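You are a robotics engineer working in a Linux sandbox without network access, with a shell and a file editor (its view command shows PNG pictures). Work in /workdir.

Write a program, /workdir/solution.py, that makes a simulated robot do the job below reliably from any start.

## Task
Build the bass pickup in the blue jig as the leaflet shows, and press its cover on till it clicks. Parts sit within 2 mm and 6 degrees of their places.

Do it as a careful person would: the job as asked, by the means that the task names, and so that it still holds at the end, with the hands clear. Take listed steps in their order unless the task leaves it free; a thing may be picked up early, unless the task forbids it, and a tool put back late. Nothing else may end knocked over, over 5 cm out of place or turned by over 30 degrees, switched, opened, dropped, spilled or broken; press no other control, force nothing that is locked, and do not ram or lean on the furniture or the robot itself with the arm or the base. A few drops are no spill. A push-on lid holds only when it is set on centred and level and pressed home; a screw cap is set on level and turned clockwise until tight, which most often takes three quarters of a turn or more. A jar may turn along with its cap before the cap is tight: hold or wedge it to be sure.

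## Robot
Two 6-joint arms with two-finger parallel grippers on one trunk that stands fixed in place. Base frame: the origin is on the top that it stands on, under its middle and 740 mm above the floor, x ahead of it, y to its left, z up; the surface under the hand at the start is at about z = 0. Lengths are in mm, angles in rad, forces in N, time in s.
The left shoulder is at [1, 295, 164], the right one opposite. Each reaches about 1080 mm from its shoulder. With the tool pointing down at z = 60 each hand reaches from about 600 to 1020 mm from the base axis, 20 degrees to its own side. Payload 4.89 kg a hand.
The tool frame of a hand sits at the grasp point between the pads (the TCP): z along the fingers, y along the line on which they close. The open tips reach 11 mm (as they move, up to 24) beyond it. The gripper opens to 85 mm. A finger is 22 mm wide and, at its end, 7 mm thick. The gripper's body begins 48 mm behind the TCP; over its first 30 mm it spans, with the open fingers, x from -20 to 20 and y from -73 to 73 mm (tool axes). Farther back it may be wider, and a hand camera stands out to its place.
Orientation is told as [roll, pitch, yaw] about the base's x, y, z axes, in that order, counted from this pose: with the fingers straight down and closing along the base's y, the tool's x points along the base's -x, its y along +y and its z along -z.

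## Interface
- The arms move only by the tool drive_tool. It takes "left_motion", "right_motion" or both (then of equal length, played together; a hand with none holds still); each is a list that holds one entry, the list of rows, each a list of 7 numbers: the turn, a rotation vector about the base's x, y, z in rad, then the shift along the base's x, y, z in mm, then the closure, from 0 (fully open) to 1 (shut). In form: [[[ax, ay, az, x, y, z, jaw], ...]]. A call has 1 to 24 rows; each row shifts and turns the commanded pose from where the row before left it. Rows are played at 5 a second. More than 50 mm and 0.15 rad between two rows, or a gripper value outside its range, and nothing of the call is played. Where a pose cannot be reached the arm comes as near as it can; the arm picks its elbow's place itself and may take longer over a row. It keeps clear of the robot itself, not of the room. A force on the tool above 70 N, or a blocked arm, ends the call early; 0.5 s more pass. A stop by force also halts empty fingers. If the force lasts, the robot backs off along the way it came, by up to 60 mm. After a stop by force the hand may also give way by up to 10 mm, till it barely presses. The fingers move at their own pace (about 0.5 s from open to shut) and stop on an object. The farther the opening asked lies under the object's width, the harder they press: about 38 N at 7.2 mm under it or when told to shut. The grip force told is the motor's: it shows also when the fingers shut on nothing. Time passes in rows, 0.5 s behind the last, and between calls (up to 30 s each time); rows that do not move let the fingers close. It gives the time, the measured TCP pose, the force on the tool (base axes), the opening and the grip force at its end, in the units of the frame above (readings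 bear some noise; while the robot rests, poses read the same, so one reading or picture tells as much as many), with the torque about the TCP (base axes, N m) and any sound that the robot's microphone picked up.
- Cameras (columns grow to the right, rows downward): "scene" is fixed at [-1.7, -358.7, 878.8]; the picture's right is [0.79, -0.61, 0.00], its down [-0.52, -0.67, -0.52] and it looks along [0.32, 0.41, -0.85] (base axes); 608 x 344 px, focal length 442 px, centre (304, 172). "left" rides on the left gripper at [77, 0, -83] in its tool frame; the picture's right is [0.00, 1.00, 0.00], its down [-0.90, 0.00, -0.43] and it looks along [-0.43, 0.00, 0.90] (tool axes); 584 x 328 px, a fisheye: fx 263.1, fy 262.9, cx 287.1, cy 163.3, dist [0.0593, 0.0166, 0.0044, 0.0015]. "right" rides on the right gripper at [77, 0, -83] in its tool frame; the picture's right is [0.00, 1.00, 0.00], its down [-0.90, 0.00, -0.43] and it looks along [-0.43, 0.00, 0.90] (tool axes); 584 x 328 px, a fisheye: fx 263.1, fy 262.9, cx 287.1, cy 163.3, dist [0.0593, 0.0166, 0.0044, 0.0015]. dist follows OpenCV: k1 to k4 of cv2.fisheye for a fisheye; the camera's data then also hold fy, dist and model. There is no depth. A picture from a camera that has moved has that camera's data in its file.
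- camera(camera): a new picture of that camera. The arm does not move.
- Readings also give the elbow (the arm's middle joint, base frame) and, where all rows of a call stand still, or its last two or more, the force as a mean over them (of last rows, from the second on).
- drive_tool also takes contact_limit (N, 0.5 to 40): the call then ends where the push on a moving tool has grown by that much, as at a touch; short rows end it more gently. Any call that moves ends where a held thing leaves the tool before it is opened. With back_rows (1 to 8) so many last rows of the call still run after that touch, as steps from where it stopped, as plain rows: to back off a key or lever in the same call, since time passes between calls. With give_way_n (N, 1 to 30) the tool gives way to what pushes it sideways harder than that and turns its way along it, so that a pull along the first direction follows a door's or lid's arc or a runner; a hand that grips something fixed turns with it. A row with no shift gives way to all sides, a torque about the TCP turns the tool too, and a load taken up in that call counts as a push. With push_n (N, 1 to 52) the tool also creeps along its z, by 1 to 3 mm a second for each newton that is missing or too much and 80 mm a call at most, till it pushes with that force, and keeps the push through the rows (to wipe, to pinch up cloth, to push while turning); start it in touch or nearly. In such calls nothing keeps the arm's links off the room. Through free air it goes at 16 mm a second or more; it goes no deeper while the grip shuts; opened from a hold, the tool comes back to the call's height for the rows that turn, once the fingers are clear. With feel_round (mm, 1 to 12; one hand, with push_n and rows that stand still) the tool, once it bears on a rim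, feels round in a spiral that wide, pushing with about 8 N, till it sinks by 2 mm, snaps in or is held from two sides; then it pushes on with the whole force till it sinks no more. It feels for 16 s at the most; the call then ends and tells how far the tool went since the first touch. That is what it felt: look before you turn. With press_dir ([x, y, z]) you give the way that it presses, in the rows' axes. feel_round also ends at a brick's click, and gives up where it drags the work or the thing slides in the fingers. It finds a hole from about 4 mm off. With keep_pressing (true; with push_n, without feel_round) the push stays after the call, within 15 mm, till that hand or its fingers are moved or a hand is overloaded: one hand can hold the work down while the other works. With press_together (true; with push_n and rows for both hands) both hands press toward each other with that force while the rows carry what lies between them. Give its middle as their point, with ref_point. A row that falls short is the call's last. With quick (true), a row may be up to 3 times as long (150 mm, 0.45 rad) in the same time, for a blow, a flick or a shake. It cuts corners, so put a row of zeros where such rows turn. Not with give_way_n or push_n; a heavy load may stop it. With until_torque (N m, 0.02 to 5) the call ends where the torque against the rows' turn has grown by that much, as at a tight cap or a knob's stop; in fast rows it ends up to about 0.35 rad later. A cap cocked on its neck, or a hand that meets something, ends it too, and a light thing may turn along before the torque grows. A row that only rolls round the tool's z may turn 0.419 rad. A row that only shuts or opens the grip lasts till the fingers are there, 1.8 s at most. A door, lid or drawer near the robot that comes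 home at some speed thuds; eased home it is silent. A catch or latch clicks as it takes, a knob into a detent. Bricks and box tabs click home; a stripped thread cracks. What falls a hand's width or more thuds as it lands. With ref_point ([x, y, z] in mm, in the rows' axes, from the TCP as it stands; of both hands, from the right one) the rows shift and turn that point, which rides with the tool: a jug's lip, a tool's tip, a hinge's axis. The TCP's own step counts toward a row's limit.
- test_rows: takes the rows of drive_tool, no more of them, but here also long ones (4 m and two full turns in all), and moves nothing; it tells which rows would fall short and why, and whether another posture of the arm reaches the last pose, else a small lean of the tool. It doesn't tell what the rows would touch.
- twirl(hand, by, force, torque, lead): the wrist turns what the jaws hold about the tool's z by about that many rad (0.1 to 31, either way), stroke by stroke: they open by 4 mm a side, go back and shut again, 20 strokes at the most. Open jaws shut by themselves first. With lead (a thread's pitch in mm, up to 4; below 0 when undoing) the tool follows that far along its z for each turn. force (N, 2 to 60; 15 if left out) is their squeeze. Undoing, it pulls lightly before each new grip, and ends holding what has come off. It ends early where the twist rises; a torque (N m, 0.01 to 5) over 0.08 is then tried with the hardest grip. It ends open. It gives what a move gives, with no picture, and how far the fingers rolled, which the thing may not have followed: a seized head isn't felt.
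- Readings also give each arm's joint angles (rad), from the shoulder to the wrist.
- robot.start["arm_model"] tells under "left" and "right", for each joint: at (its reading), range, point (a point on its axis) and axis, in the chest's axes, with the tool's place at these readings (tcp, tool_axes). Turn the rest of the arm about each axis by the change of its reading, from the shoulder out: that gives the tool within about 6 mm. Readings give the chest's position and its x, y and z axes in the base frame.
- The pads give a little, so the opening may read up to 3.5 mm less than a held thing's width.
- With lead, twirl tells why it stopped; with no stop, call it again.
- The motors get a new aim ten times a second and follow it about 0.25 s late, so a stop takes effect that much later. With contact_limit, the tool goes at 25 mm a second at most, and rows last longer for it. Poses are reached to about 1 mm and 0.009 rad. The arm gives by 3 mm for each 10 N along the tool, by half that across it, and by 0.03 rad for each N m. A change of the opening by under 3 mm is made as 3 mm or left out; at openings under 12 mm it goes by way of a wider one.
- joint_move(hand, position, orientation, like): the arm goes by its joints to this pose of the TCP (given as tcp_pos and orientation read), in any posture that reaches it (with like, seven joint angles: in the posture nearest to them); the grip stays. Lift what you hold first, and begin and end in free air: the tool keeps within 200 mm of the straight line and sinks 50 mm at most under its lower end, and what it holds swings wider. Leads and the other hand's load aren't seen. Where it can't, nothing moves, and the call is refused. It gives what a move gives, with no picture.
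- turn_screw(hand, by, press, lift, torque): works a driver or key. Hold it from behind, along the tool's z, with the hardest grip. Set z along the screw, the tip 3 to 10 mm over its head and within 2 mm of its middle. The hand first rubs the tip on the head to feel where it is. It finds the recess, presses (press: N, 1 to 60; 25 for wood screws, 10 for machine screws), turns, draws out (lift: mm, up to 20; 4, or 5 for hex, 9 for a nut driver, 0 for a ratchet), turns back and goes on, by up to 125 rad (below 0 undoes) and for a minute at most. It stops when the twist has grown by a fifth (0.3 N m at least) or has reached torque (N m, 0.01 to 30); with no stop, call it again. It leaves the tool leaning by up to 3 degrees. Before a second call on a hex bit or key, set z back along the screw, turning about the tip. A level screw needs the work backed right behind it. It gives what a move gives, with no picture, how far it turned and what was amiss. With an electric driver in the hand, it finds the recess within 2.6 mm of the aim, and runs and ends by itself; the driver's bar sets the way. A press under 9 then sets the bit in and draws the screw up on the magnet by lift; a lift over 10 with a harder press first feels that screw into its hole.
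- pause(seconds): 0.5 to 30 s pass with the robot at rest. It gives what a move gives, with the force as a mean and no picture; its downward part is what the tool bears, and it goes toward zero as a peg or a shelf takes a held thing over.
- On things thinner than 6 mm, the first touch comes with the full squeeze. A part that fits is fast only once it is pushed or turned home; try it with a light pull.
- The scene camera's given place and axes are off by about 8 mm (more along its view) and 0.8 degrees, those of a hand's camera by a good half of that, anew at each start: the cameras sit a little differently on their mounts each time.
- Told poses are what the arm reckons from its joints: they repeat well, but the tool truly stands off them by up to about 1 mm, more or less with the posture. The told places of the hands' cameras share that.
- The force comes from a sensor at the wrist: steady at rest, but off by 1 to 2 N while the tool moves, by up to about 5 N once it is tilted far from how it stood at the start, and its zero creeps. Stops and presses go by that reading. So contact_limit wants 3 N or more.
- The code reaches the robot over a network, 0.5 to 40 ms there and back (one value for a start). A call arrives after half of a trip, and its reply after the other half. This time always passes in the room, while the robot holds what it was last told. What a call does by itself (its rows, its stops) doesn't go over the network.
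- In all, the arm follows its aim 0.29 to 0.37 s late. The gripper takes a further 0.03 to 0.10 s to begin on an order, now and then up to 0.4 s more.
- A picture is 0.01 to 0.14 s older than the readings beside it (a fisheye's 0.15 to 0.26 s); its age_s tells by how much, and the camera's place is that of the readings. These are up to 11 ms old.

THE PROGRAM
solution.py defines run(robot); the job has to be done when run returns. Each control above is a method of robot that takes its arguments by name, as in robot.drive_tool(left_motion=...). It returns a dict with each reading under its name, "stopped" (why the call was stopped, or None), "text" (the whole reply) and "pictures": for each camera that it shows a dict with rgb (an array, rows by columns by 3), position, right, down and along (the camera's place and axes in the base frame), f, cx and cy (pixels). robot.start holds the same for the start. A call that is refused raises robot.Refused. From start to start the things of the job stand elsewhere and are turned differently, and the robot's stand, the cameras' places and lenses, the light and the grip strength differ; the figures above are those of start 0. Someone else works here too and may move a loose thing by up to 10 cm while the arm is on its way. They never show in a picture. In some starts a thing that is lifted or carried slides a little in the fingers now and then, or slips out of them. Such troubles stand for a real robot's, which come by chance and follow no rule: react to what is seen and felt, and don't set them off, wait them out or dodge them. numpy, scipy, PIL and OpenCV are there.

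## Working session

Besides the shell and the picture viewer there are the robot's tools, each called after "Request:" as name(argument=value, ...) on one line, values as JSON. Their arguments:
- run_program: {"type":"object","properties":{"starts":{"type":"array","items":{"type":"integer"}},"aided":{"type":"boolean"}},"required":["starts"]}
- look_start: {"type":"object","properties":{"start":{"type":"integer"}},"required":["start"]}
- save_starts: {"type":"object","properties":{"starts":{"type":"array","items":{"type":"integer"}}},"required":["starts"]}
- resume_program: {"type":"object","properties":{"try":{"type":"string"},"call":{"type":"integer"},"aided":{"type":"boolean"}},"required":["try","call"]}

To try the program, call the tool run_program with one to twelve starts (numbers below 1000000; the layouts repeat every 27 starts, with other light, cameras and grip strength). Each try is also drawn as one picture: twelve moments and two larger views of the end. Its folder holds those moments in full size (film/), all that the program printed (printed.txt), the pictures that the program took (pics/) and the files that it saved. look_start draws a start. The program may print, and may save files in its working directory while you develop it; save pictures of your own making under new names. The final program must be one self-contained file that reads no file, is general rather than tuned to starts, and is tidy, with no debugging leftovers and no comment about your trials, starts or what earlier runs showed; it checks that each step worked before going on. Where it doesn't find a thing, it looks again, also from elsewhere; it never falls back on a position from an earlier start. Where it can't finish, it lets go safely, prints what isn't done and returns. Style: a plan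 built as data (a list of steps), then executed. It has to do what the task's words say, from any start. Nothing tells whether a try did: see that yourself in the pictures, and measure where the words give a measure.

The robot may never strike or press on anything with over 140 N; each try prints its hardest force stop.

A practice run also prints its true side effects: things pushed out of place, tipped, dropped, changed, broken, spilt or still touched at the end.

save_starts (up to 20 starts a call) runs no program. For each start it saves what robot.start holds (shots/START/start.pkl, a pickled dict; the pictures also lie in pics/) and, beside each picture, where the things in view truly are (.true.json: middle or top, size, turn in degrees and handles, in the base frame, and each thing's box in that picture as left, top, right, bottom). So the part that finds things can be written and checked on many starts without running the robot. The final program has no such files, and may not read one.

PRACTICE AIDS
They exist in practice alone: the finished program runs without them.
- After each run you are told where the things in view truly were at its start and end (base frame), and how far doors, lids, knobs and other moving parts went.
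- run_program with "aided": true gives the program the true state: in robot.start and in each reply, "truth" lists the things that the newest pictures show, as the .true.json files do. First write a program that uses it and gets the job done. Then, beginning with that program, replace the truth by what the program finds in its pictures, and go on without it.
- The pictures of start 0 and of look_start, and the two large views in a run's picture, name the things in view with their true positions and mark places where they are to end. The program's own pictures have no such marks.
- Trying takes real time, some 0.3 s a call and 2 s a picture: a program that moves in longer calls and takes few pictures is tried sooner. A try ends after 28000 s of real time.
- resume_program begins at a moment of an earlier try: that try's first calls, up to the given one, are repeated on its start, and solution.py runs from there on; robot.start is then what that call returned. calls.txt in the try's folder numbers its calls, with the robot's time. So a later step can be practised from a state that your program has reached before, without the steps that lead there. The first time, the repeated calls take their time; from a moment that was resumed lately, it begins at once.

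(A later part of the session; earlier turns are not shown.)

```bash
cd /workdir && cat src/3_motion.py src/4_finding.py
```

```text
# ---------------------------------------------------------------- moving the arms

JAW_SPAN = 85.0
ELBOW_MOST = 2.70       # folded farther, an arm meets its own shoulder
WORK_HIGH = 215.0       # up to this height of the TCP, a wrist passes under the shelf
UNSEEN_TOP = 42.0       # loose parts that were not noticed stay below this


class Arm:
    """One arm: its joints, its camera, where it was last told to be and what it holds."""

    def __init__(self, name, start):
        self.name = name
        model = start["arm_model"][name]
        chest = frame(*start["chest position"])
        chest[:3, :3] = np.array(start["chest axes"]).T
        joints = [k for k, axis in enumerate(model["axis"]) if any(axis)]
        self.rest, self.range = np.array(model["at"])[joints], np.array(model["range"])[joints]
        self.range[2, 1] = min(self.range[2, 1], ELBOW_MOST + 0.05)
        self.points = apply(chest, np.array(model["point"])[joints])
        self.axes = unit(np.array(model["axis"])[joints]) @ chest[:3, :3].T
        self.rest_hand = frame(*model["tcp"])
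        self.rest_hand[:3, :3] = Rotation.from_matrix(np.array(model["tool_axes"]).T * [-1, 1, -1]).as_matrix()
        self.rest_hand = chest @ self.rest_hand
        self.aim = np.r_[start[name + "_tcp_pos"], start[name + "_orientation"]]
        self.opening = JAW_SPAN
        self.camera = inv(frame(*self.aim)) @ camera_frame(start["pictures"][name])
        self.mount, self.calibrated, self.parked = np.eye(4), False, False
        self.held, self.grip = None, np.eye(4)

    def forward(self, angles):
        """The joints' points and axes, and the hand's frame."""
        turns = Rotation.from_rotvec(self.axes * (angles - self.rest)[:, None]).as_matrix()
        turn, offset, points, axes = np.eye(3), np.zeros(3), [], []
        for point, axis, own in zip(self.points, self.axes, turns):
            points.append(turn @ point + offset)
            axes.append(turn @ axis)
            turn = turn @ own
            offset = points[-1] - turn @ point
        hand = np.eye(4)
        hand[:3, :3], hand[:3, 3] = turn, offset
        return np.array(points), np.array(axes), hand @ self.rest_hand

    def solve(self, pose):
        """The joint angles for a pose, with its yaw taken as it is wound; None if out of range."""
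        goal, angles = frame(*pose), self.rest.copy()
        wrist, rest_wrist = (spot(hand, (0, 0, 240)) - self.points[0] for hand in (goal, self.rest_hand))
        swing = wrap(np.arctan2(wrist[1], wrist[0]) - np.arctan2(rest_wrist[1], rest_wrist[0]))
        angles[0] += swing * self.axes[0, 2]
        angles[-1] += (pose[5] - yaw_of(self.rest_hand) - swing) * self.axes[-1, 2]
        for _ in range(25):
            points, axes, hand = self.forward(angles)
            turn = Rotation.from_matrix(goal[:3, :3] @ hand[:3, :3].T).as_rotvec()
            error = np.r_[goal[:3, 3] - hand[:3, 3], 200 * turn]
            if norm(error) < 1:
                return angles if self.leeway(angles) > 0.05 else None
            rows = np.hstack([np.cross(axes, hand[:3, 3] - points), 200 * axes]).T
            change = np.linalg.solve(rows.T @ rows + 100 * np.eye(6), rows.T @ error)
            angles = angles + change / max(1, abs(change).max() / 0.4)
        return None

    def leeway(self, angles):
        """How far the joints are from their ends, and the elbow and wrist from lying straight."""
        return min((angles - self.range[:, 0]).min(), (self.range[:, 1] - angles).min(),
                   angles[2] - 0.3, abs(np.sin(angles[4])) - 0.25)

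    def links(self, angles):
        """Points along the forearm and the wrist, which are some 60 mm thick round them."""
        points, axes, hand = self.forward(angles)
        elbow, first, second, third = points[2:]
        chain = [elbow, first, second, second + axes[4] * ((third - second) @ axes[4]), spot(hand, (0, 0, 190))]
        return np.vstack([np.linspace(a, b, 6) for a, b in zip(chain, chain[1:])])

    def skin(self, opening):
        """Points on the hand and on what it holds, in the hand's frame."""
        held = [apply(self.grip, skin(self.held.shape.boxes, 8))] if self.held else []
        return np.vstack([hand_skin(opening)] + held)


def between(first, second, step, turn):
    """Poses from the first (left out) to the second, no farther apart than a step and a turn."""
    change = second - first
    count = max(1, int(np.ceil(max(norm(change[:3]) / step, abs(change[3:]).sum() / turn))))
    return [first + change * k / count for k in range(1, count + 1)]


def rows_through(poses, opening):
    rows = []
    for first, second in zip(poses, poses[1:]):
        turn = Rotation.from_euler("xyz", second[3:]) * Rotation.from_euler("xyz", first[3:]).inv()
        turn = turn.as_rotvec() * (abs(second[3:] - first[3:]).max() > 1e-9)
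        rows.append([*map(float, turn), *map(float, second[:3] - first[:3]), 1 - float(opening) / JAW_SPAN])
    return rows


class Rig:
    """The robot, and the room as far as it is known: plans ways through it and drives them."""

    def __init__(self, robot):
        self.robot, self.reading = robot, robot.start
        self.arms = {name: Arm(name, robot.start) for name in ("right", "left")}
        self.bench = self.leaflet = None
        self.body = [Thing(TRUNK, np.eye(4))] + [Thing(ARM_FOOT, frame(*arm.points[0, :2])) for arm in self.arms.values()]
        self.room = []
        self.loose = []
        self.sounds = []

    def set_bench(self, place):
        self.bench, self.leaflet = Thing(TRAYS, place), Thing(LEAFLET, place @ LEAFLET_FRAME)
        self.room = [self.bench, self.leaflet, Thing(FURNITURE, place), Thing(BENCH_TOP, place)]

    def obstacles(self, *but):
        held = [arm.held for arm in self.arms.values()]
        return [thing for thing in self.room + self.body + self.loose if thing not in but and thing not in held]

    def pose(self, arm):
        told = frame(*self.reading[arm.name + "_tcp_pos"], *self.reading[arm.name + "_orientation"])
        return pose_of(told, arm.aim[5])

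    def force(self, arm):
        return np.array(self.reading[arm.name + "_contact_force"])

    def width(self, arm):
        return self.reading[arm.name + "_width"]

    def drive(self, arm, *goals, step=45.0, turn=0.14, opening=None, settle=0, **options):
        """Go straight from goal to goal. Tells whether the way was gone to its end."""
        arm.opening = arm.opening if opening is None else float(np.clip(opening, 0, JAW_SPAN))
        arm.parked = False
        poses = [arm.aim]
        for goal in goals:
            poses += between(poses[-1], np.array(goal, float), step, turn)
        poses += [poses[-1]] * settle
        while len(poses) > 1:
            part, poses = poses[:25], poses[24:]
            self.reading = self.robot.drive_tool(**{arm.name + "_motion": [rows_through(part, arm.opening)]},
                                                 **options)
            self.sounds += [text for text in self.reading["text"].splitlines() if "click" in text]
            reached, stopped = self.pose(arm), self.reading["stopped"] or ""
            if "row's line" in stopped:
                dense = np.vstack([np.linspace(a, b, 200) for a, b in zip(part, part[1:])])
                arm.aim = dense[norm((dense - reached) * [1, 1, 1, 50, 50, 50], axis=1).argmin()]
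                return False
            if stopped or "out of reach" in self.reading["text"]:
                arm.aim = reached
                return False
            arm.aim = part[-1].copy()
            if norm(self.force(arm)) < 2:
                arm.aim[:3] += 0.2 * (reached - part[-1])[:3]
        return True

    def set_opening(self, arm, opening):
        self.drive(arm, arm.aim, opening=opening)

    def look(self, arm):
        picture = self.robot.camera(camera=arm.name)["pictures"][arm.name]
        return View(picture, arm, self.width(arm))

    def clearance(self, points, poses, things):
        return gaps(np.vstack([apply(frame(*pose), points) for pose in poses]), things).min()

    def reaches(self, arm, pose):
        """Whether the joints allow a pose with the forearm and wrist clear of the room."""
        angles = arm.solve(pose)
        return angles is not None and gaps(arm.links(angles), self.room, 80.0).min() > 68

    def allowed(self, arm, poses):
        """Whether the robot itself finds every pose of a way in reach."""
        rows = rows_through([arm.aim] + list(poses), arm.opening)
        try:
            return "short" not in self.robot.test_rows(**{arm.name + "_motion": [rows]})["text"]
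        except self.robot.Refused:
            return False

    def route(self, arm, goal, opening, then=()):
        """A free way to a goal: up, across (if need be by the middle of the bench) and down."""
        if not all(self.reaches(arm, pose) for pose in (goal, *then)):
            return None
        points, things = arm.skin(max(opening, self.width(arm))), self.obstacles()
        middle = (arm.aim + goal) / 2
        hub = np.r_[self.bench.position[0] + 10, middle[1], 0, 0, 0, middle[5]]
        for height, vias in itertools.product((0, 95, 130, 170, WORK_HIGH), ([], [hub])):
            ends = [np.r_[pose[:2], max(pose[2], height), pose[3:]] for pose in (arm.aim, goal)]
            level = ends[:1] + [raised(via, (ends[0][2] + ends[1][2]) / 2) for via in vias] + ends[1:]
            across = [pose for a, b in zip(level, level[1:]) for pose in between(a, b, 25, 0.2)]
            lowest = min(apply(frame(*pose), points)[:, 2].min() for pose in ends + across)
            if lowest < UNSEEN_TOP or self.clearance(points, across, things) < 10:
                continue
            if not all(self.reaches(arm, pose) for pose in across[::2]):
                continue
            way = [pose for pose, before in zip(level + [goal], [arm.aim] + level) if norm(pose - before) > 1e-6]
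            poses = [arm.aim] + way + list(then)
            if self.allowed(arm, [pose for a, b in zip(poses, poses[1:]) for pose in between(a, b, 200, 0.7)] or [goal]):
                return way or [goal]
        return None

    def travel(self, arm, goal, opening=None, then=()):
        """Go to a goal by a free way, if there is one that also allows the poses after it."""
        opening = arm.opening if opening is None else opening
        self.park(next(other for other in self.arms.values() if other is not arm))
        if arm.aim[2] > WORK_HIGH + 80:
            self.drive(arm, np.r_[arm.aim[:2], WORK_HIGH, arm.aim[3:]])
        way = self.route(arm, goal, self.width(arm) if arm.held else opening, then)
        if way is None:
            return False
        if not self.drive(arm, *way, opening=opening, step=35 if arm.held else 48, settle=2):
            raise Trouble(f"the {arm.name} arm was stopped on its way")
        return True

    def park(self, arm):
        """Lift an arm high up before its own shoulder, where the other one can pass under it."""
        if arm.parked:
            return
        base = arm.points[0]
        goal = np.array([base[0] + 255, base[1] - 135 * np.sign(base[1]), 500, 0, 0, 0])
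        here = arm.aim
        low = np.r_[here[:2], max(here[2], WORK_HIGH), here[3:]]
        near = np.r_[goal[:2], low[2], goal[3:]]
        if not self.drive(arm, low, near, goal):
            raise Trouble(f"the {arm.name} arm could not be parked")
        arm.parked = True

    def windings(self, arm, place):
        """The poses of a hand's frame, one for each way to wind the wrist to it."""
        pose = pose_of(place)
        return [pose + [0, 0, 0, 0, 0, turns * 2 * np.pi] for turns in (-1, 0, 1)
                if abs(pose[5] + turns * 2 * np.pi) < 4.7]

    def face(self, arm, point, distance, yaw, pitch):
        """Bring a point into the free part of the camera's picture, as nearly in the way asked as
        the room allows. Tells whether it allows any way."""
        choices = sorted(itertools.product(np.arange(-4, 5) * np.pi / 4, (0, -0.25, 0.3, -0.55, 0.6), (1, 1.25, 1.6)),
                         key=lambda c: 0.5 * abs(c[0]) + 2 * abs(c[1]) + 2.5 * (c[2] - 1))
        opening = arm.opening if arm.held else JAW_SPAN
        points = arm.skin(opening)
        for turn, lean, farther in choices:
            place = frame(*point, pitch=pitch + lean, yaw=yaw + turn)
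            place = place @ frame(*(-arm.camera[:3, 3] - distance * farther * np.array([0.247, 0, -0.969])))
            for pose in sorted(self.windings(arm, place), key=lambda p: abs(p[5] - arm.aim[5])):
                if self.clearance(points, [pose], self.obstacles()) > 12 and self.travel(arm, pose, opening):
                    return True
        return False
# ---------------------------------------------------------------- finding things in pictures

# How far a thing may be from a guess, along and about its own axes.
LYING_LEVEL = (2.5, 2.5, 0.3, 0.003, 0.003, 0.04)
LYING_ASKEW = (3, 3, 3, 0.12, 0.08, 0.05)


def views_of(thing, views, others=(), most=4):
    """The pictures that show a thing best."""
    def worth(view):
        return len(visible_edges(thing, view, others)[0]) / norm(view.eye - thing.position) ** 2
    ranked = sorted(((worth(view), k) for k, view in enumerate(views)), reverse=True)
    return [views[k] for value, k in ranked[:most] if value > 0.15 * ranked[0][0]]


def colour_of(thing, view, others):
    points = apply(thing.frame, thing.shape.face)
    points = points[view.shows(points, [other for other in others if other is not thing])]
    return np.median(view.sample(view.project(points)[None])[0], 0) if len(points) > 3 else None


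def has_its_colour(thing, views, others=()):
    """Whether a thing's top has the right colour in any picture; glare may spoil it in some."""
    for colour in (colour_of(thing, view, others) for view in views):
        if colour is not None:
            red, green, blue = np.log(colour + 10)
            grey = abs(red - blue) < 0.3
            if {JIG: blue - red > 0.25, PLATE: green - blue > 0.62 and red - green < 0.5 * (green - blue),
                    SPACER: grey and colour[1] > 120, COVER: colour[1] < 100}.get(thing.shape, grey):
                return True
    return False


def is_there(thing, views, others=()):
    return agreement(thing, views, others) > 0.6 and has_its_colour(thing, views, others)


def pin_down(thing, views, others):
    """Fit a thing to pictures as lying level, or askew where they clearly show it so."""
    home_in(thing, views, LYING_LEVEL, others, tries=250)
    fit([thing], views, LYING_LEVEL, others)
    level = agreement(thing, views, others)
    if level < 0.85 and thing.shape is not JIG:
        askew = Thing(thing.shape, thing.frame)
        home_in(askew, views, LYING_ASKEW, others, rounds=5)
        fit([askew], views, LYING_ASKEW, others)
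        if agreement(askew, views, others) > level + 0.12:
            thing.frame = askew.frame


def find_parts(shape, views, others, count):
    """Up to so many more things of a shape that lie more or less level in the pictures."""
    feet = {JIG: [0.0], COIL: [TRAY_TOP, 0.0], COVER: [TRAY_TOP, 0.0]}.get(shape, [BLOCK_TOP, TRAY_TOP, 0.0])
    guesses = [(merit, Thing(shape, place), view) for view in views
               for merit, place in match_outline(shape, view, Chart(view.middle()[:2], (190, 190), 1.5), feet[0])]
    found, tried = [], []
    for _, thing, view in sorted(guesses, key=lambda guess: -guess[0]):
        known = [*others, *found]
        if len(found) == count or len(tried) > count + 8:
            break
        if any(norm(thing.position[:2] - place[:2]) < 8 for place in tried + [other.position for other in known]):
            continue
        if not has_its_colour(thing, [view], known):
            continue
        tried.append(thing.position)
        near = views_of(thing, views, known)
        way = (view.eye - thing.position) / (view.eye[2] - thing.position[2] - shape.face[0, 2])
        frames = np.array([frame(*way * (foot - feet[0])) @ thing.frame for foot in feet])
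        thing.frame = frames[support(thing, frames, near, known, 2.0).argmax()]
        pin_down(thing, near, known)
        if tilt_of(thing.frame) < 0.35 and is_there(thing, near, known):
            found.append(thing)
    return found


def in_rack_hole(trays, points, radius):
    return (norm(apply(inv(trays.frame), points)[:, None, :2] - RACK_HOLES, axis=2) < radius).any(1)


def ground(trays, points):
    """The height of what lies under points: the bench, a tray, or the rack but for its holes."""
    local = apply(inv(trays.frame), points)[:, None, :2]
    over = ((local > TRAYS.boxes[:, 0, :2]) & (local < TRAYS.boxes[:, 1, :2])).all(2)
    return np.where(in_rack_hole(trays, points, POLE_RADIUS + 1), TRAY_TOP, (over * TRAYS.boxes[:, 1, 2]).max(1))


def resting(trays, things, places, attitudes):
    """The frames of pole pieces at level places and in attitudes (tilt and its bearing), let down
    to the ground. Those that would stick in something or topple over are left out."""
    turns = Rotation.from_euler("yz", attitudes).as_matrix()
    frames = np.tile(np.eye(4), (len(places), len(turns), 1, 1))
    frames[..., :3, :3], frames[..., :2, 3] = turns, places[:, None]
    frames = frames.reshape(-1, 4, 4)
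    half, radius = POLE_LONG / 2, POLE_RADIUS
    upright, flat = frames[:, 2, 2] > 0.9999, frames[:, 2, 2] < 0.01
    foot = np.c_[radius * ~upright, np.zeros(len(frames)), -half * ~flat]
    foot = frames[:, :3, 3] + np.einsum("nij,nj->ni", frames[:, :3, :3], foot)
    frames[:, 2, 3] = ground(trays, foot) - foot[:, 2]
    outline = np.vstack([ring(0, 0, z, radius, 6, (-0.52, 5.76))[:, :3] for z in (-half, 0, half)]
                        + [[(radius, 0, z) for z in np.linspace(-half, half, 9)], [(0, 0, -half)]])
    points = apply(frames, outline)
    gap = gaps(points.reshape(-1, 3), [trays, *things], 3.0).reshape(points.shape[:2])
    gap = np.minimum(gap, points[..., 2])
    across = ((points - frames[:, None, :3, 3])[..., :2] * (foot - frames[:, :3, 3])[:, None, :2]).sum(2) <= 0
    propped = upright | flat | ((gap < 1) & across & (points[..., 2] > points[..., 2].min(1)[:, None] + 3)).any(1)
    racked = in_rack_hole(trays, apply(frames, [(0, 0, -half)])[:, 0], 2.5) & (frames[:, 2, 2] > 0.9)
    return frames[((gap.min(1) > -1) & propped) | racked]


def pole_merit(frames, views, things, blur):
    """How well pole pieces at many frames would lie on the pictures' edges, from -1 to 1. A pole
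    mirrors the room: upright, little but its top shows; lying, mostly streaks along it."""
    half = POLE_LONG / 2
    streaks = [line((x, y, -half), (x, y, half), 6, 3) for x, y, *_ in ring(0, 0, 0, POLE_RADIUS, 8, (-1.2, 1.2))]
    edges = np.vstack([POLE.edges] + streaks)
    kinds = np.array([(edges[:, 5] == 0) & (edges[:, 2] > 0), (edges[:, 5] == 0) & (edges[:, 2] < 0), edges[:, 5] != 0])
    upright, lying = ([share] @ (kinds / kinds.sum(1, keepdims=True)) for share in ((0.75, 0.05, 0.2), (0.3, 0.25, 0.45)))
    shares = lying + (upright - lying) * frames[:, 2, 2:3] ** 2
    total, weights = np.zeros(len(frames)), np.zeros(len(frames))
    for view in views:
        away = norm(frames[:, :3, 3] - view.eye, axis=1)
        weight = (150 / away) ** 2 * (away < 340) * view.shows(frames[:, :3, 3], things)
        for batch in np.array_split(np.flatnonzero(weight), np.count_nonzero(weight) // 20000 + 1):
            if len(batch):
                _, pixels, normals = trace(view, facing(POLE, frames[batch], view.eye), edges)
                total[batch] += weight[batch] * (edge_support(view, pixels, normals, blur) * shares[batch]).sum(1)
        weights += weight
    return total / (weights + 0.25)


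def busy_places(views, things, chart):
    """For each place of a chart, how much the pictures show edges that run more than one way."""
    points = chart.points(11)
    total, weights = 0, 0.15
    for view in views:
        edges = view.edge_map(0)
        busy = cv2.GaussianBlur(norm(edges, axis=2), (0, 0), 5) - norm(view.edge_map(5), axis=2)
        away = norm(points - view.eye, axis=2)
        weight = (150 / away) ** 2 * (away < 340) * view.shows(points.reshape(-1, 3), things).reshape(away.shape)
        total, weights = total + weight * np.sqrt(view.sample(view.project(points), busy).clip(0)), weights + weight
    return total / weights


def attitude_of(place):
    return tilt_of(place), np.arctan2(place[1, 2], place[0, 2])


def pin_down_pole(place, views, trays, things):
    """The best frame for a pole piece near a guess, and its merit."""
    for size in (1, 0.35):
        tilt, bearing = attitude_of(place)
        steps = size * np.linspace(-1, 1, 5)
        tilts = [tilt] if tilt < 0.05 or tilt > 1.55 else np.clip(tilt + 0.16 * steps, 0.2, 1.35)
        attitudes = list(itertools.product(tilts, [0] if tilt < 0.05 else bearing + 0.2 * steps))
        places = Chart(place[:2, 3], (1.5 * size, 1.5 * size), 0.5 * size).points(0)[..., :2].reshape(-1, 2)
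        frames = np.vstack([[place], resting(trays, things, places, attitudes)])
        merits = pole_merit(frames, views, things, 0.8)
        place = frames[merits.argmax()]
    return merits.max(), place


def find_poles(views, trays, things, chart, count):
    """Up to so many pole pieces within a chart, however they stand, lean or lie, with their merits."""
    views = [view.without(trays, things) for view in views]
    busy = ndimage.grey_closing(busy_places(views, things, chart), 7)
    places = chart.points(0)[busy >= max(0.42, np.sort(busy.ravel())[-min(1500, busy.size)])][:, :2]
    attitudes = [(tilt, turn * np.pi * k / number) for k in range(18) for tilt, turn, number in (
        (0, 0, 1), (0.33, 2, 8), (0.6, 2, 12), (0.87, 2, 16), (1.14, 2, 16), (np.pi / 2, 1, 12)) if k < number]
    frames = resting(trays, things, places, attitudes)
    merits = pole_merit(frames, views, things, 1.2)
    found = []
    while len(frames) and merits.max() > 0.13 and len(found) < count + 6:
        near = norm(frames[:, :3, 3] - frames[merits.argmax(), :3, 3], axis=1) < 9.5
        kinds = np.digitize(frames[:, 2, 2], [0.01, 0.9999])
        fits = [pin_down_pole(frames[np.where(near & (kinds == kind), merits, -1).argmax()], views, trays, things)
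                for kind in set(kinds[near])]
        merit, place = max(fits, key=lambda item: item[0] - 0.04 * (0.01 < item[1][2, 2] < 0.9999))
        found.append((merit, Thing(POLE, place)))
        rest = ~near & (norm(frames[:, :3, 3] - place[:3, 3], axis=1) > 9.5)
        frames, merits = frames[rest], merits[rest]
    return sorted(found, key=lambda item: -item[0])


def find_cloth(views, bench):
    """The room that the red cloth may take, as far as no picture shows it empty."""
    cell = 12.0
    chart, heights = Chart(bench.position[:2], (360, 660), cell), np.arange(cell / 2, 175, cell)
    points = np.stack([chart.points(z) for z in heights], 2)
    red, clear = np.zeros(points.shape[:3]), np.zeros(points.shape[:3], bool)
    for view in views:
        mask = ndimage.binary_opening(view.redness(), np.ones((5, 5)))
        mask = ndimage.binary_fill_holes(ndimage.binary_closing(np.pad(mask, 20, "edge"), iterations=8))[20:-20, 20:-20]
        seen = view.shows(points.reshape(-1, 3)).reshape(red.shape)
        pixels = view.project(points).reshape(len(chart.xs), -1, 2)
        hit = view.sample(pixels, mask.astype(np.float32)).reshape(red.shape) > 0.5
        red, clear = red + (seen & hit), clear | (seen & ~hit)
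    labels, count = ndimage.label(np.logical_and.accumulate((red >= 2) & ~clear, 2))
    if not count:
        return []
    body = labels == np.bincount(labels.ravel())[1:].argmax() + 1
    boxes = [box(chart.xs[i] + np.array([-cell, cell]) / 2, chart.ys[np.flatnonzero(body[i, :, k])[[0, -1]]],
                 (0, heights[k] + cell))
             for i in range(len(chart.xs)) for k in range(0, len(heights), 2) if body[i, :, k].any()]
    return [Thing(Shape("cloth", boxes), np.eye(4))] if boxes else []


def lettering(jig, side, views, others):
    """How much white lettering one long side of the jig shows; None if no picture shows that side."""
    points = apply(jig.frame, skin([box(50, (50.3 * side,) * 2, (6, 14))], 0.7))
    def frontal(view):
        toward = view.eye - points.mean(0)
        return side * toward @ jig.frame[:3, 1] / norm(toward) ** 2 * view.shows(points[::9], others).mean() ** 3
    view = max(views, key=frontal)
    if frontal(view) < 1 / 900:
        return None
    red = view.sample(view.project(points[view.shows(points, others)])[None])[0, :, 0]
    return np.log((np.percentile(red, 90) + 10) / (np.percentile(red, 20) + 10))
```

```bash
cd /workdir && cat src/5_grips.py src/6_job.py src/7_plan.py dev.py cfg.py build.py
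```

```text
# ---------------------------------------------------------------- choosing grips

Grasp = namedtuple("Grasp", "cost hand opening feel")
HOVER = 45.0            # how far short of a thing the hand stops to look at it
GRIP_DEPTHS = {PLATE: (4.0, 2.8, PLATE_THICK), SPACER: (4.5,), MAGNET: (3.0,), COIL: (5.0,), COVER: (11.0, 7.0)}
HALF_TURNS = (np.eye(4), frame(yaw=np.pi))


def width_of(shape):
    return shape.high[1] - shape.low[1]


def flat_grasps(thing):
    """Ways to take a flat part across its width. It is held near its top, so that the fingers
    leave room for its neighbours in the jig."""
    shape, width = thing.shape, width_of(thing.shape)
    for (rank, depth), aside, play, turn in itertools.product(
            enumerate(GRIP_DEPTHS[shape]), (0, -6, 6, -12, 12, -20, 20), (12, 6.5), HALF_TURNS):
        hand = thing.frame @ frame(x=aside, z=shape.face[0, 2] - depth + tip_reach(width)) @ turn
        yield Grasp(2 * rank + abs(aside) / 5 + (play < 8), hand, width + play, feel=depth < 2)


def pole_grasps(pole):
    """Ways to take a pole piece by its upper end, the hand leaning along it as need be."""
    tilt, bearing = attitude_of(pole.frame)
    yaws = np.arange(16) * np.pi / 8 if tilt < 0.05 else (bearing, bearing + np.pi)
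    reach = tip_reach(2 * POLE_RADIUS)
    for yaw, end in itertools.product(yaws, (1, -1) if tilt > 1.5 else (1,)):
        axis = end * pole.frame[:3, 2]
        lean = np.arctan2(axis[:2] @ [np.cos(yaw), np.sin(yaw)], axis[2])
        for off, aside, play in itertools.product((0, -0.2, 0.2, -0.45, 0.45, -0.7, 0.7), (0, -3, 3, -6, 6), (11, 6.5)):
            if abs(lean + off) < 1.0 and (11 - aside * np.sign(off)) > 4 * abs(np.sin(off)) and aside * off <= 0:
                tip = pole.position + axis * (POLE_LONG / 2 - 5 - abs(off) - 0.0 * aside)
                hand = frame(*tip, pitch=lean + off, yaw=yaw) @ frame(x=aside, z=reach)
                cost = 6 * abs(off) + 6 * (abs(off) > 0.25) + abs(aside) / 3 + (play < 8) + 2 * (end < 0)
                yield Grasp(cost, hand, 2 * POLE_RADIUS + play, feel=False)
    if tilt > 0.7:
        for yaw, aside, play in itertools.product(yaws, (0, -5, 5, -10, 10), (11, 6.5)):
            hand = frame(*pole.position, yaw=yaw) @ frame(x=aside, z=reach - 3.5)
            yield Grasp(25 + abs(aside) / 3 + (play < 8), hand, 2 * POLE_RADIUS + play, feel=False)


def backed(pose, by):
    """A hand's pose drawn back along its fingers."""
    return np.r_[spot(frame(*pose), (0, 0, by)), pose[3:]]


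def roomy_grasps(thing, others):
    """The ways to take a thing for which the hand has room, the best first."""
    skins, found = {}, []
    near = [other for other in others if gaps(thing.position[None], [other], 330.0)[0] < 330]
    for grasp in pole_grasps(thing) if thing.shape is POLE else flat_grasps(thing):
        if grasp.opening not in skins:
            shut = skin(finger_boxes(width_of(thing.shape))[:2], 4)
            points = hand_skin(grasp.opening)
            skins[grasp.opening] = np.vstack([shut, points, points[points[:, 2] > 20] + [0, 0, HOVER / 2]])
        room = gaps(apply(grasp.hand, skins[grasp.opening]), near, 8.0).min()
        if room > (-1.0 if grasp.feel else 0.4):
            found.append(grasp._replace(cost=grasp.cost + 6 / (1 + max(room, 0))))
    return sorted(found, key=lambda grasp: grasp.cost)
# ---------------------------------------------------------------- the job

# Where to look, in the bench's frame: x, y, the camera's distance, the hand's yaw and pitch.
TOUR = [(-70, 205, 200, 0, 0.25), (60, 215, 230, 0, 0), (40, 220, 230, -1.57, 0.1),
        (40, -120, 210, -1.57, 0.25), (-110, -130, 200, -1.57, 0.25), (-150, -190, 200, 0, 0.25),
        (-210, -320, 220, 0, 0.5), (-130, -310, 200, 0, 0.25), (-120, -270, 210, 1.57, 0.25),
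        (40, -250, 230, 1.57, 0.25), (10, -280, 230, 0, 0.1), (70, -190, 220, 0, 0)]
ROUND_THE_JIG = [(190, 0, 0), (190, -0.9, 0.5), (170, -1.9, 0.1), (190, -2.6, 0.4), (190, 0.9, 0.5), (170, 1.9, 0.1)]
STOCK = {COVER: 1, PLATE: 1, SPACER: 2, COIL: 2, MAGNET: 2, POLE: 10}

IN_THE_JIG = (0.7, 0.7, 0.1, 0.002, 0.002, 0.008)
ON_THE_BENCH = (2.0, 2.0, 0.7, 0.003, 0.003, 0.02)


class Job:
    """Knows where the parts are and moves them into the jig."""

    def __init__(self, robot):
        self.rig = Rig(robot)
        self.arm = self.rig.arms["right"]
        self.built = {}
        self.views = []
        self.merit = {}

    # ------------------------------------------------ looking

    def look(self):
        self.views = self.views[-45:] + [self.rig.look(self.arm)]
        return self.views[-1]

    def look_at(self, point, distance, yaw=None, pitch=0.25):
        """A list of one picture of a point, or of none if the hand cannot get there."""
        yaw = self.arm.aim[5] if yaw is None else yaw
        return [self.look()] if self.rig.face(self.arm, point, distance, yaw, pitch) else []

    def screens(self, *but):
        """What may hide something from a camera."""
        things = self.rig.loose + self.rig.body + [self.rig.leaflet]
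        return [thing for thing in things if thing not in but and thing.shape.name != "cloth"]

    def stock(self, shape):
        """The things of a shape that are known to lie about."""
        return [thing for thing in self.rig.loose if thing.shape is shape and thing not in self.built.values()]

    def missing(self, shape):
        return STOCK[shape] - sum(thing.shape is shape for thing in self.rig.loose)

    def find_bench(self):
        rig, pictures = self.rig, self.rig.robot.start["pictures"]
        views = [View(pictures["scene"])] + [View(pictures[name], arm) for name, arm in rig.arms.items()]
        for name in ("left", "right"):
            rig.park(rig.arms[name])
        place = find_trays(views)
        if place is None:
            views = [View(rig.robot.camera(camera="scene")["pictures"]["scene"])]
            place = find_trays(views + [rig.look(arm) for arm in rig.arms.values()])
        if place is None:
            raise Trouble("the trays are nowhere to be seen")
        rig.set_bench(place)

    def find_jig(self):
        """The jig's frame, give or take half a turn."""
        for x, y, distance in ((0, 0, 300), (-50, 0, 250), (50, 0, 250), (0, 120, 280), (0, -120, 280)):
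            views = self.look_at(spot(self.rig.bench.frame, (x, y, 0)), distance, 0.0)
            for jig in find_parts(JIG, views, [self.arm.held] if self.arm.held else [], 1):
                return jig.frame
        raise Trouble("the jig is nowhere to be seen")

    def calibrate(self):
        jig = self.built["jig"]
        views = [view for distance, yaw, pitch in ROUND_THE_JIG
                 for view in self.look_at(spot(jig.frame, (0, 0, 25)), distance, yaw, pitch)]
        copy_of_jig = Thing(JIG, jig.frame)
        calibrate(self.arm, views, [copy_of_jig], self.screens(jig), (16, 12, 10, 8, 6, 5, 4, 3, 2.5, 2, 1.5, 1.25))
        if agreement(copy_of_jig, views, self.screens(jig)) < 0.7:
            raise Trouble(f"the {self.arm.name} camera could not be calibrated")
        shift(list(self.built.values()), copy_of_jig.frame)
        self.arm.calibrated = True

    def tour(self):
        return [view for x, y, distance, yaw, pitch in TOUR
                for view in self.look_at(spot(self.rig.bench.frame, (x, y, TRAY_TOP)), distance, yaw, pitch)]

    def take_stock(self, shape, views, chart):
        """Add the things of a shape that the pictures show and that are not known yet."""
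        if shape is not POLE:
            self.rig.loose += find_parts(shape, views, self.screens(), self.missing(shape))
            return
        for merit, pole in find_poles(views, self.rig.bench, self.screens(), chart, self.missing(POLE)):
            if self.missing(POLE) > 0:
                self.rig.loose.append(pole)
                self.merit[pole] = merit

    def face_the_label(self):
        """Turn the jig's frame so that its lettered side is toward -y, as in the leaflet."""
        jig = self.built["jig"]
        for side in (None, *SIDES):
            if side:
                self.look_at(spot(jig.frame, (0, 50 * side, 10)), 180, yaw_of(jig.frame) - side * np.pi / 2, -0.3)
            front, back = (lettering(jig, side, self.views, self.screens(jig)) for side in SIDES)
            if front is not None or back is not None:
                if (0.22 if front is None else front) < (0.22 if back is None else back):
                    jig.frame = jig.frame @ HALF_TURNS[1]
                return

    def survey(self):
        """Find the bench and the jig, calibrate the camera on them, and find the parts."""
        rig = self.rig
        self.find_bench()
        jig = self.built["jig"] = Thing(JIG, self.find_jig())
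        rig.loose.append(jig)
        self.calibrate()
        views = self.tour()
        place = find_trays(self.views)
        trays = Thing(TRAYS, rig.bench.frame if place is None else place)
        home_in(trays, views, (4, 4, 0, 0, 0, 0.015), [jig], tries=300)
        calibrate(self.arm, self.views, [jig, trays], [], (3, 2.5, 2, 1.5, 1.25))
        rig.set_bench(trays.frame)
        rig.loose += find_cloth(views, trays)
        for shape in STOCK:
            self.take_stock(shape, views, Chart(spot(trays.frame, (-50, -220, 0))[:2], (240, 190), 2))
        self.face_the_label()

    def confirm(self, thing, view):
        """Whether a thing still lies where it did; its frame is fitted to the new picture."""
        others, before = self.screens(thing), thing.frame
        if thing.shape is POLE:
            blind = [each.without(self.rig.bench, others) for each in [view] + views_of(thing, self.views[:-1], others, 3)]
            if pin_down_pole(before, blind[:1], self.rig.bench, others)[0] < 0.12:
                return False
            thing.frame = pin_down_pole(before, blind, self.rig.bench, others)[1]
            return True
        home_in(thing, [view], (1.2, 1.2, 0.2, 0, 0, 0.02), others, tries=200)
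        fit([thing], [view], (2, 2, 0.3, 0.004, 0.004, 0.03), others, expected=before)
        return is_there(thing, [view], others)

    def search(self, shape, point):
        """Look for things of a shape round a point, and failing that all over the bench."""
        views = [view for x, y, yaw in ((0, 0, 0), (70, 0, -1.57), (-70, 0, 0), (0, 70, 0), (0, -70, 1.57))
                 for view in self.look_at([point[0] + x, point[1] + y, TRAY_TOP], 210, yaw)]
        self.take_stock(shape, views, Chart(point[:2], (140, 140), 2))
        if self.missing(shape) > 0:
            self.take_stock(shape, self.tour(), Chart(self.rig.bench.position[:2], (290, 420), 2))

    def inspect(self, pole):
        """Take a close look at a pole piece from two sides. Tells whether it is one."""
        views = [view for yaw in (0, 1.57) for view in self.look_at(pole.position, 150, self.arm.aim[5] + yaw, 0.0)]
        views += views_of(pole, self.views[:-2], self.screens(pole), 2)
        found = find_poles(views, self.rig.bench, self.screens(pole), Chart(pole.position[:2], (10, 10), 1.5), 1)
        if not found or found[0][0] < 0.17:
            return False
        pole.frame, self.merit[pole] = found[0][1].frame, 1.0
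        return True

    # ------------------------------------------------ taking

    def use(self, arm):
        self.arm = arm
        if not arm.calibrated:
            self.calibrate()

    def go_to_grasp(self, thing, usable):
        """Bring a hand over a thing, for the best grasp that is usable. Tells that grasp."""
        rig = self.rig
        grasps = roomy_grasps(thing, rig.obstacles(thing))
        for arm in rig.arms.values():
            choices = [(grasp.cost + 0.3 * abs(pose[5] - arm.aim[5]), grasp, pose)
                       for grasp in grasps[:150] for pose in rig.windings(arm, grasp.hand)]
            for _, grasp, pose in sorted(choices, key=lambda choice: choice[0]):
                if rig.reaches(arm, pose) and usable(arm, inv(grasp.hand) @ thing.frame):
                    self.use(arm)
                    if rig.travel(arm, backed(pose, HOVER), grasp.opening, then=[pose, raised(pose, 40)]):
                        return grasp
        raise Trouble(f"no hand can take the {thing.shape.name}")

    def take(self, thing, usable):
        """Pick a thing up; tells whether it was still there."""
        rig, before = self.rig, thing.frame
        grasp = self.go_to_grasp(thing, usable)
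        arm, before = self.arm, thing.frame
        if not self.confirm(thing, self.look()):
            return False
        pose = pose_of(thing.frame @ inv(before) @ grasp.hand, arm.aim[5])
        if thing.shape is POLE:
            pose = np.r_[grasp.hand[:3, 3] + thing.position - before[:3, 3], pose_of(grasp.hand, arm.aim[5])[3:]]
        rig.drive(arm, backed(pose, 25))
        if rig.drive(arm, backed(pose, 9), step=5, contact_limit=5):
            rig.drive(arm, backed(pose, -2 * grasp.feel), step=1.5, contact_limit=4, settle=1)
        if norm(rig.pose(arm)[:3] - pose[:3]) > 2.2:
            raise Trouble(f"the hand met something before it got to the {thing.shape.name}")
        width = width_of(thing.shape)
        rig.set_opening(arm, width - 8)
        if not width - 4 < rig.width(arm) < width + 1.5:
            raise Trouble(f"the fingers missed the {thing.shape.name}")
        self.hold(thing, inv(frame(*rig.pose(arm))) @ thing.frame)
        rig.drive(arm, raised(arm.aim, 8), step=3)
        rig.drive(arm, raised(arm.aim, 32), step=12)
        self.check_hold()
        return True

    def hold(self, thing, grip):
        """Note that the hand holds a thing: the pads bring it to their middle and square to them."""
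        if thing.shape is POLE:
            axis = grip[:3, 2] * np.sign(grip[2, 2])
            pitch = np.arctan2(axis[0], axis[2])
        else:
            axis = grip[:3, 0] * np.sign(grip[0, 0])
            pitch = np.arctan2(-axis[2], axis[0])
        self.arm.held, self.arm.grip = thing, frame(grip[0, 3], 0, grip[2, 3], pitch=pitch)

    def check_hold(self):
        if self.rig.width(self.arm) < width_of(self.arm.held.shape) - 4.5:
            raise Trouble(f"the {self.arm.held.shape.name} slipped out of the fingers")

    # ------------------------------------------------ placing

    def seat_of(self, step):
        return self.built[step.host].frame @ frame(*step.offset)

    def seat_poses(self, arm, grip, seat):
        """The poses in which an arm with that grip would hold its part at a seat, the nearest first."""
        poses = [pose for turn in HALF_TURNS for pose in self.rig.windings(arm, seat @ turn @ inv(grip))]
        return [pose for pose in sorted(poses, key=lambda pose: abs(pose[5] - arm.aim[5])) if self.rig.reaches(arm, pose)]

    def sight(self, step):
        """Fit the jig, the part's host and the part in the hand to one new picture."""
        arm, view = self.arm, self.look()
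        held, host = arm.held, self.built[step.host]
        expected = held.frame = view.hand @ arm.grip
        group = [thing for thing in self.built.values() if thing.shape is not POLE]
        others = self.screens()
        if held.shape is POLE:
            fit([held], [view], (1.5, 0.15, 0.5, 0.005, 0.03, 1e-4), others)
        else:
            home_in(held, [view], (1.5, 0.3, 1.0, 0.005, 0.03, 0.005), others, tries=250)
            fit([held], [view], (3, 0.4, 1.0, 0.01, 0.05, 0.01), others, expected=expected)
        arm.grip = inv(view.hand) @ held.frame
        jig, before = self.built["jig"], self.built["jig"].frame
        fit(group, [view], ON_THE_BENCH, others)
        for pole in self.built.values():
            if pole.shape is POLE:
                pole.frame = jig.frame @ inv(before) @ pole.frame
        if host is not jig:
            fit([host], [view], (0.15, 0.15, 0.05, 0.001, 0.001, 0.002), others)

    def over_seat(self, step, height):
        """The hand's pose that has its part straight over the seat."""
        arm = self.arm
        seat = self.seat_of(step)
        poses = [pose_of(seat @ turn @ inv(arm.grip), arm.aim[5]) for turn in HALF_TURNS]
        return raised(min(poses, key=lambda pose: abs(pose[5] - arm.aim[5])), height)

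    def lowest(self, step):
        """How near to its seat the part can be brought before a finger would touch the others."""
        width = width_of(step.shape)
        points = np.vstack([skin(finger_boxes(opening)[:4], 2) for opening in (width, width + 8)])
        return next(height for height in np.arange(0, 40, 0.5)
                    if self.rig.clearance(points, [self.over_seat(step, height)], self.built.values()) > 0.4)

    def height_over(self, step):
        return self.rig.pose(self.arm)[2] - self.over_seat(step, 0)[2]

    def insert(self, step):
        """Lower the part into its seat as far as the fingers may go. Tells whether it went in."""
        rig, arm, lowest = self.rig, self.arm, self.lowest(step)
        goal = self.over_seat(step, lowest if lowest else -1.0)
        rig.drive(arm, self.over_seat(step, step.entry + 2), step=2, contact_limit=4)
        for force in (4, 6, 8):
            if rig.drive(arm, goal, step=0.8, contact_limit=force, settle=1) or self.height_over(step) < lowest + 0.7:
                return True
        return self.height_over(step) < step.entry - 3

    def release(self):
        rig, arm = self.rig, self.arm
        rig.drive(arm, arm.aim, opening=width_of(arm.held.shape) + 8, settle=1)
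        arm.held = None
        rig.drive(arm, raised(arm.aim, 10), step=4)
        rig.drive(arm, raised(arm.aim, 18))
        rig.drive(arm, raised(arm.aim, 20), opening=JAW_SPAN, settle=2)

    def check_seat(self, step, thing):
        """Whether a new picture shows a part down in its seat."""
        view, others = self.look(), self.screens(thing)
        group = [part for part in self.built.values() if part.shape is not POLE]
        thing.frame = self.seat_of(step)
        fit(group + [part for part in self.built.values() if part.shape is POLE], [view], ON_THE_BENCH, others + [thing])
        seat = thing.frame = self.seat_of(step)
        if thing.shape is POLE:
            return True
        fit([thing], [view], IN_THE_JIG, others)
        return agreement(thing, [view], others) > 0.6

    def place(self, step):
        rig, arm = self.rig, self.arm
        thing, seat = arm.held, self.seat_of(step)
        if not any(rig.travel(arm, raised(pose, step.entry + 28), then=[pose])
                   for pose in self.seat_poses(arm, arm.grip, seat)):
            raise Trouble(f"there is no way to the jig with the {thing.shape.name}")
        self.sight(step)
        for _ in range(3):
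            rig.drive(arm, self.over_seat(step, step.entry + 6), step=8, settle=2)
            self.sight(step)
            if self.insert(step):
                break
        else:
            raise Trouble(f"the {thing.shape.name} did not go in")
        self.release()
        if not self.check_seat(step, thing):
            raise Trouble(f"the {thing.shape.name} is not in its seat")
        self.built[step.name] = thing

    def build(self, step):
        """Fetch a part and put it in its seat."""
        seat = self.seat_of(step)
        thing = max(self.stock(step.shape), key=lambda thing: self.merit.get(thing, -norm(thing.position - seat[:3, 3])))
        if not self.take(thing, lambda arm, grip: True):
            raise Trouble("gone")
        self.place(step)
# ---------------------------------------------------------------- the plan

# A part's seat lies at an offset from its host; `entry` tells how far over it the two first meet.
Step = namedtuple("Step", "name shape host offset entry")
ROWS = {"far": ROW_Y, "near": -ROW_Y}
COIL_FOOT = PLATE_THICK + SPACER_THICK

PLAN = [
    Step("baseplate", PLATE, "jig", (0, 0, PAD_TOP), 8.0),
    *[Step(f"{row} spacer", SPACER, "baseplate", (0, y, PLATE_THICK), PIN_TOP - PLATE_THICK) for row, y in ROWS.items()],
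    *[Step(f"{row} magnet", MAGNET, f"{row} spacer", (0, 0, 0), SPACER_THICK) for row in ROWS],
    *[Step(f"{row} coil", COIL, "baseplate", (0, y, COIL_FOOT), PIN_TOP - COIL_FOOT) for row, y in ROWS.items()],
    *[Step(f"{row} pole piece {k + 1}", POLE, f"{row} coil", (x, 0, POLE_LONG / 2), COIL_THICK)
      for row in ROWS for k, x in enumerate(POLE_XS)],
    Step("cover", COVER, "baseplate", (0, 0, PLATE_THICK), SPACER_THICK + POLE_LONG),
]


def run(robot):
    job = Job(robot)
    job.survey()
    for step in PLAN:
        job.build(step)
# ---- development hooks
import pickle, time, io, os, glob, traceback, base64, zlib
np.set_printoptions(suppress=True,precision=2,linewidth=200)
LOGF=open('log.txt','w'); NCALL=[0]; VLOG=[]; TRUTH=[None]
def say(*a): print(*a,file=LOGF,flush=True)
SHAPES={s.name:s for s in (JIG,PLATE,SPACER,MAGNET,COIL,COVER,POLE,TRAYS,FURNITURE,LEAFLET,BENCH_TOP,TRUNK,ARM_FOOT)}
class Spy:
    def __init__(s,r): s.r=r; s.start=r.start; s.Refused=r.Refused
    def __getattr__(s,n):
        def f(**k):
            NCALL[0]+=1; rep=getattr(s.r,n)(**k)
            if rep.get('truth'): TRUTH[0]=rep['truth']
            if n=='drive_tool':
                h='left' if 'left_motion' in k else 'right'; rows=np.array(k[h+'_motion'][0]); o={a:b for a,b in k.items() if 'motion' not in a}
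                extra=[l for l in rep['text'].splitlines() if not l.startswith(('time','left_','right_','chest','stopped in'))]
                say(f'   #{NCALL[0]} {h[0]} n{len(rows)} d',rows[:,3:6].sum(0),o or '','->',np.array(rep[h+'_tcp_pos']),np.array(rep[h+'_orientation']).round(3).tolist(),'F',np.array(rep[h+'_contact_force']),'w',rep[h+'_width'],('STOP' if "row's line" in rep['stopped'] else rep['stopped']) if rep['stopped'] else '',extra or '')
            if n=='test_rows' and 'short' in rep['text']: say('   test:',rep['text'][:200])
            return rep
        return f
class Pk(pickle.Pickler):
    def persistent_id(s,o):
        if isinstance(o,Shape) and SHAPES.get(o.name) is o: return 'S'+o.name
        if isinstance(o,Spy): return 'robot'
        if isinstance(o,type) and o.__name__ in('Job','Rig','Arm','Thing','Shape','View'): return 'C'+o.__name__
def save_state(job,name):
    views=job.views; rd=job.rig.reading; job.rig.reading={k:v for k,v in rd.items() if k!='pictures'}
    job.views=[]
    for v in views:
        w=copy.copy(v); w.rgb=cv2.imencode('.jpg',v.rgb.astype(np.uint8),[1,97])[1]; w.edge_maps={}; job.views.append(w)
    try:
        def flat(o): return o
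        with open(name,'wb') as f: DevPk(f).dump(job)
    finally: job.views=views; job.rig.reading=rd
def _make(name,d):
    o=object.__new__(globals()[name]); return o
class DevPk(Pk):
    def reducer_override(s,o):
        if type(o).__name__ in('Job','Rig','Arm','Thing','Shape','View') and not isinstance(o,type):
            return (object.__new__,(type(o),),o.__dict__)
        return NotImplemented
def load_state(data,robot):
    class U(pickle.Unpickler):
        def persistent_load(s,p): return robot if p=='robot' else SHAPES[p[1:]] if p[0]=='S' else globals()[p[1:]]
    job=U(io.BytesIO(data)).load()
    for v in job.views: v.rgb=cv2.imdecode(v.rgb,1).astype(np.float32)
    return job
def draw(view,things,name,scale=2):
    im=cv2.resize(view.rgb.clip(0,255).astype(np.uint8),None,fx=scale,fy=scale,interpolation=cv2.INTER_CUBIC)
    for t in things:
        if len(t.shape.edges):
            e,pl=visible_edges(t,view,things)
            if len(e):
                for p in view.project(apply(pl,e[:,:3])): cv2.circle(im,tuple(int(x) for x in np.round((p+.5)*scale-.5)),0,(255,0,255) if t.shape is not POLE else (0,255,0),-1)
    cv2.imwrite(name,im[...,::-1],[1,90])
def wrap_method(cls,name,after):
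    old=getattr(cls,name)
    def f(self,*a,**k):
        r=old(self,*a,**k); after(self,r,*a); return r
    setattr(cls,name,f)
def P(f): 
    p=np.r_[f[:3,3],np.degrees(Rotation.from_matrix(f[:3,:3]).as_euler('xyz'))] if abs(f[2,0])<.99 else np.r_[f[:3,3],np.degrees(attitude_of(f))]
    return p
def snap(job,tag):
    v=job.views[-1]; draw(v,job.screens(),f'o{NCALL[0]:03d}_{tag}.jpg')
    VLOG.append(dict(call=NCALL[0],tag=tag,opening=job.rig.width(job.arm),arm=job.arm.name,mount=job.arm.mount,grip=job.arm.grip,things=[(t.shape.name,t.frame,t is job.arm.held,t in job.built.values()) for t in job.rig.loose if t.shape.name!='cloth']))
def a_sight(job,r,step,*a):
    v=job.views[-1]; o=job.screens(); snap(job,'sight')
    say(f' sight #{NCALL[0]} grip',P(job.arm.grip),'ag',round(agreement(job.arm.held,[v],o),2),'jig',P(job.built['jig'].frame),round(agreement(job.built['jig'],[v],o),2),'off seat',P(inv(job.seat_of(step))@job.arm.held.frame))
wrap_method(Job,'sight',a_sight)
def a_confirm(job,r,thing,view):
    snap(job,'confirm'); say(f' confirm #{NCALL[0]}',thing.shape.name,r,P(thing.frame),round(agreement(thing,[view],job.screens(thing)),2))
wrap_method(Job,'confirm',a_confirm)
def a_check(job,r,step,thing):
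    snap(job,'seat'); say(f' seat #{NCALL[0]}',r,P(inv(job.seat_of(step))@thing.frame),round(agreement(thing,job.views[-1:],job.screens(thing)),2))
wrap_method(Job,'check_seat',a_check)
wrap_method(Job,'insert',lambda job,r,step,*a: say(' insert',r,'height',round(job.height_over(step),2),'lowest',job.lowest(step)))
wrap_method(Job,'go_to_grasp',lambda job,r,thing,*a: say(' grasp',job.arm.name,'cost',round(r.cost,1),P(r.hand),r.opening,r.feel))
def a_survey(job,r):
    say('mount',P(job.arm.mount))
    for t in job.rig.loose: say('  ',t.shape.name,P(t.frame),round(job.merit.get(t,0),2))
wrap_method(Job,'survey',a_survey)
_build=Job.build
def build(job,step):
    k=PLAN.index(step)
    if k>=STOP_AT: raise SystemExit
    if SAVE: save_state(job,f'state{k:02d}.pkl')
    say(f'== {k} {step.name} after call {NCALL[0]} t={job.rig.reading["time"]} cpu={time.process_time():.0f}')
    return _build(job,step)
Job.build=build
STOP_AT=99; SAVE=True; RESUME=None
_run=run
def run(robot):
    spy=Spy(robot)
    try:
        if RESUME:
            path,k,NCALL[0]=RESUME; job=load_state(open(path,'rb').read(),spy)
            job.rig.reading={**job.rig.reading,**{a:b for a,b in robot.start.items() if a!='pictures'}}
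            for step in PLAN[k:]: job.build(step)
        else: _run(spy)
    except SystemExit: pass
    except Exception: say(traceback.format_exc()); print(traceback.format_exc()[-400:])
    pickle.dump(VLOG,open('vlog.pkl','wb'))
STOP_AT=8
"""python build.py [devfile.py ...] : concatenates src into solution.py (with dev files appended)."""
import sys,glob
def source(): return '\n\n'.join(open(f).read().strip('\n')+'\n' for f in sorted(glob.glob('/workdir/src/[0-9]_*.py')))
if __name__=='__main__':
    s=source()+''.join('\n\n'+open(f).read() for f in sys.argv[1:])
    compile(s,'solution.py','exec'); open('/workdir/solution.py','w').write(s); print(len(s.splitlines()),'lines')
```

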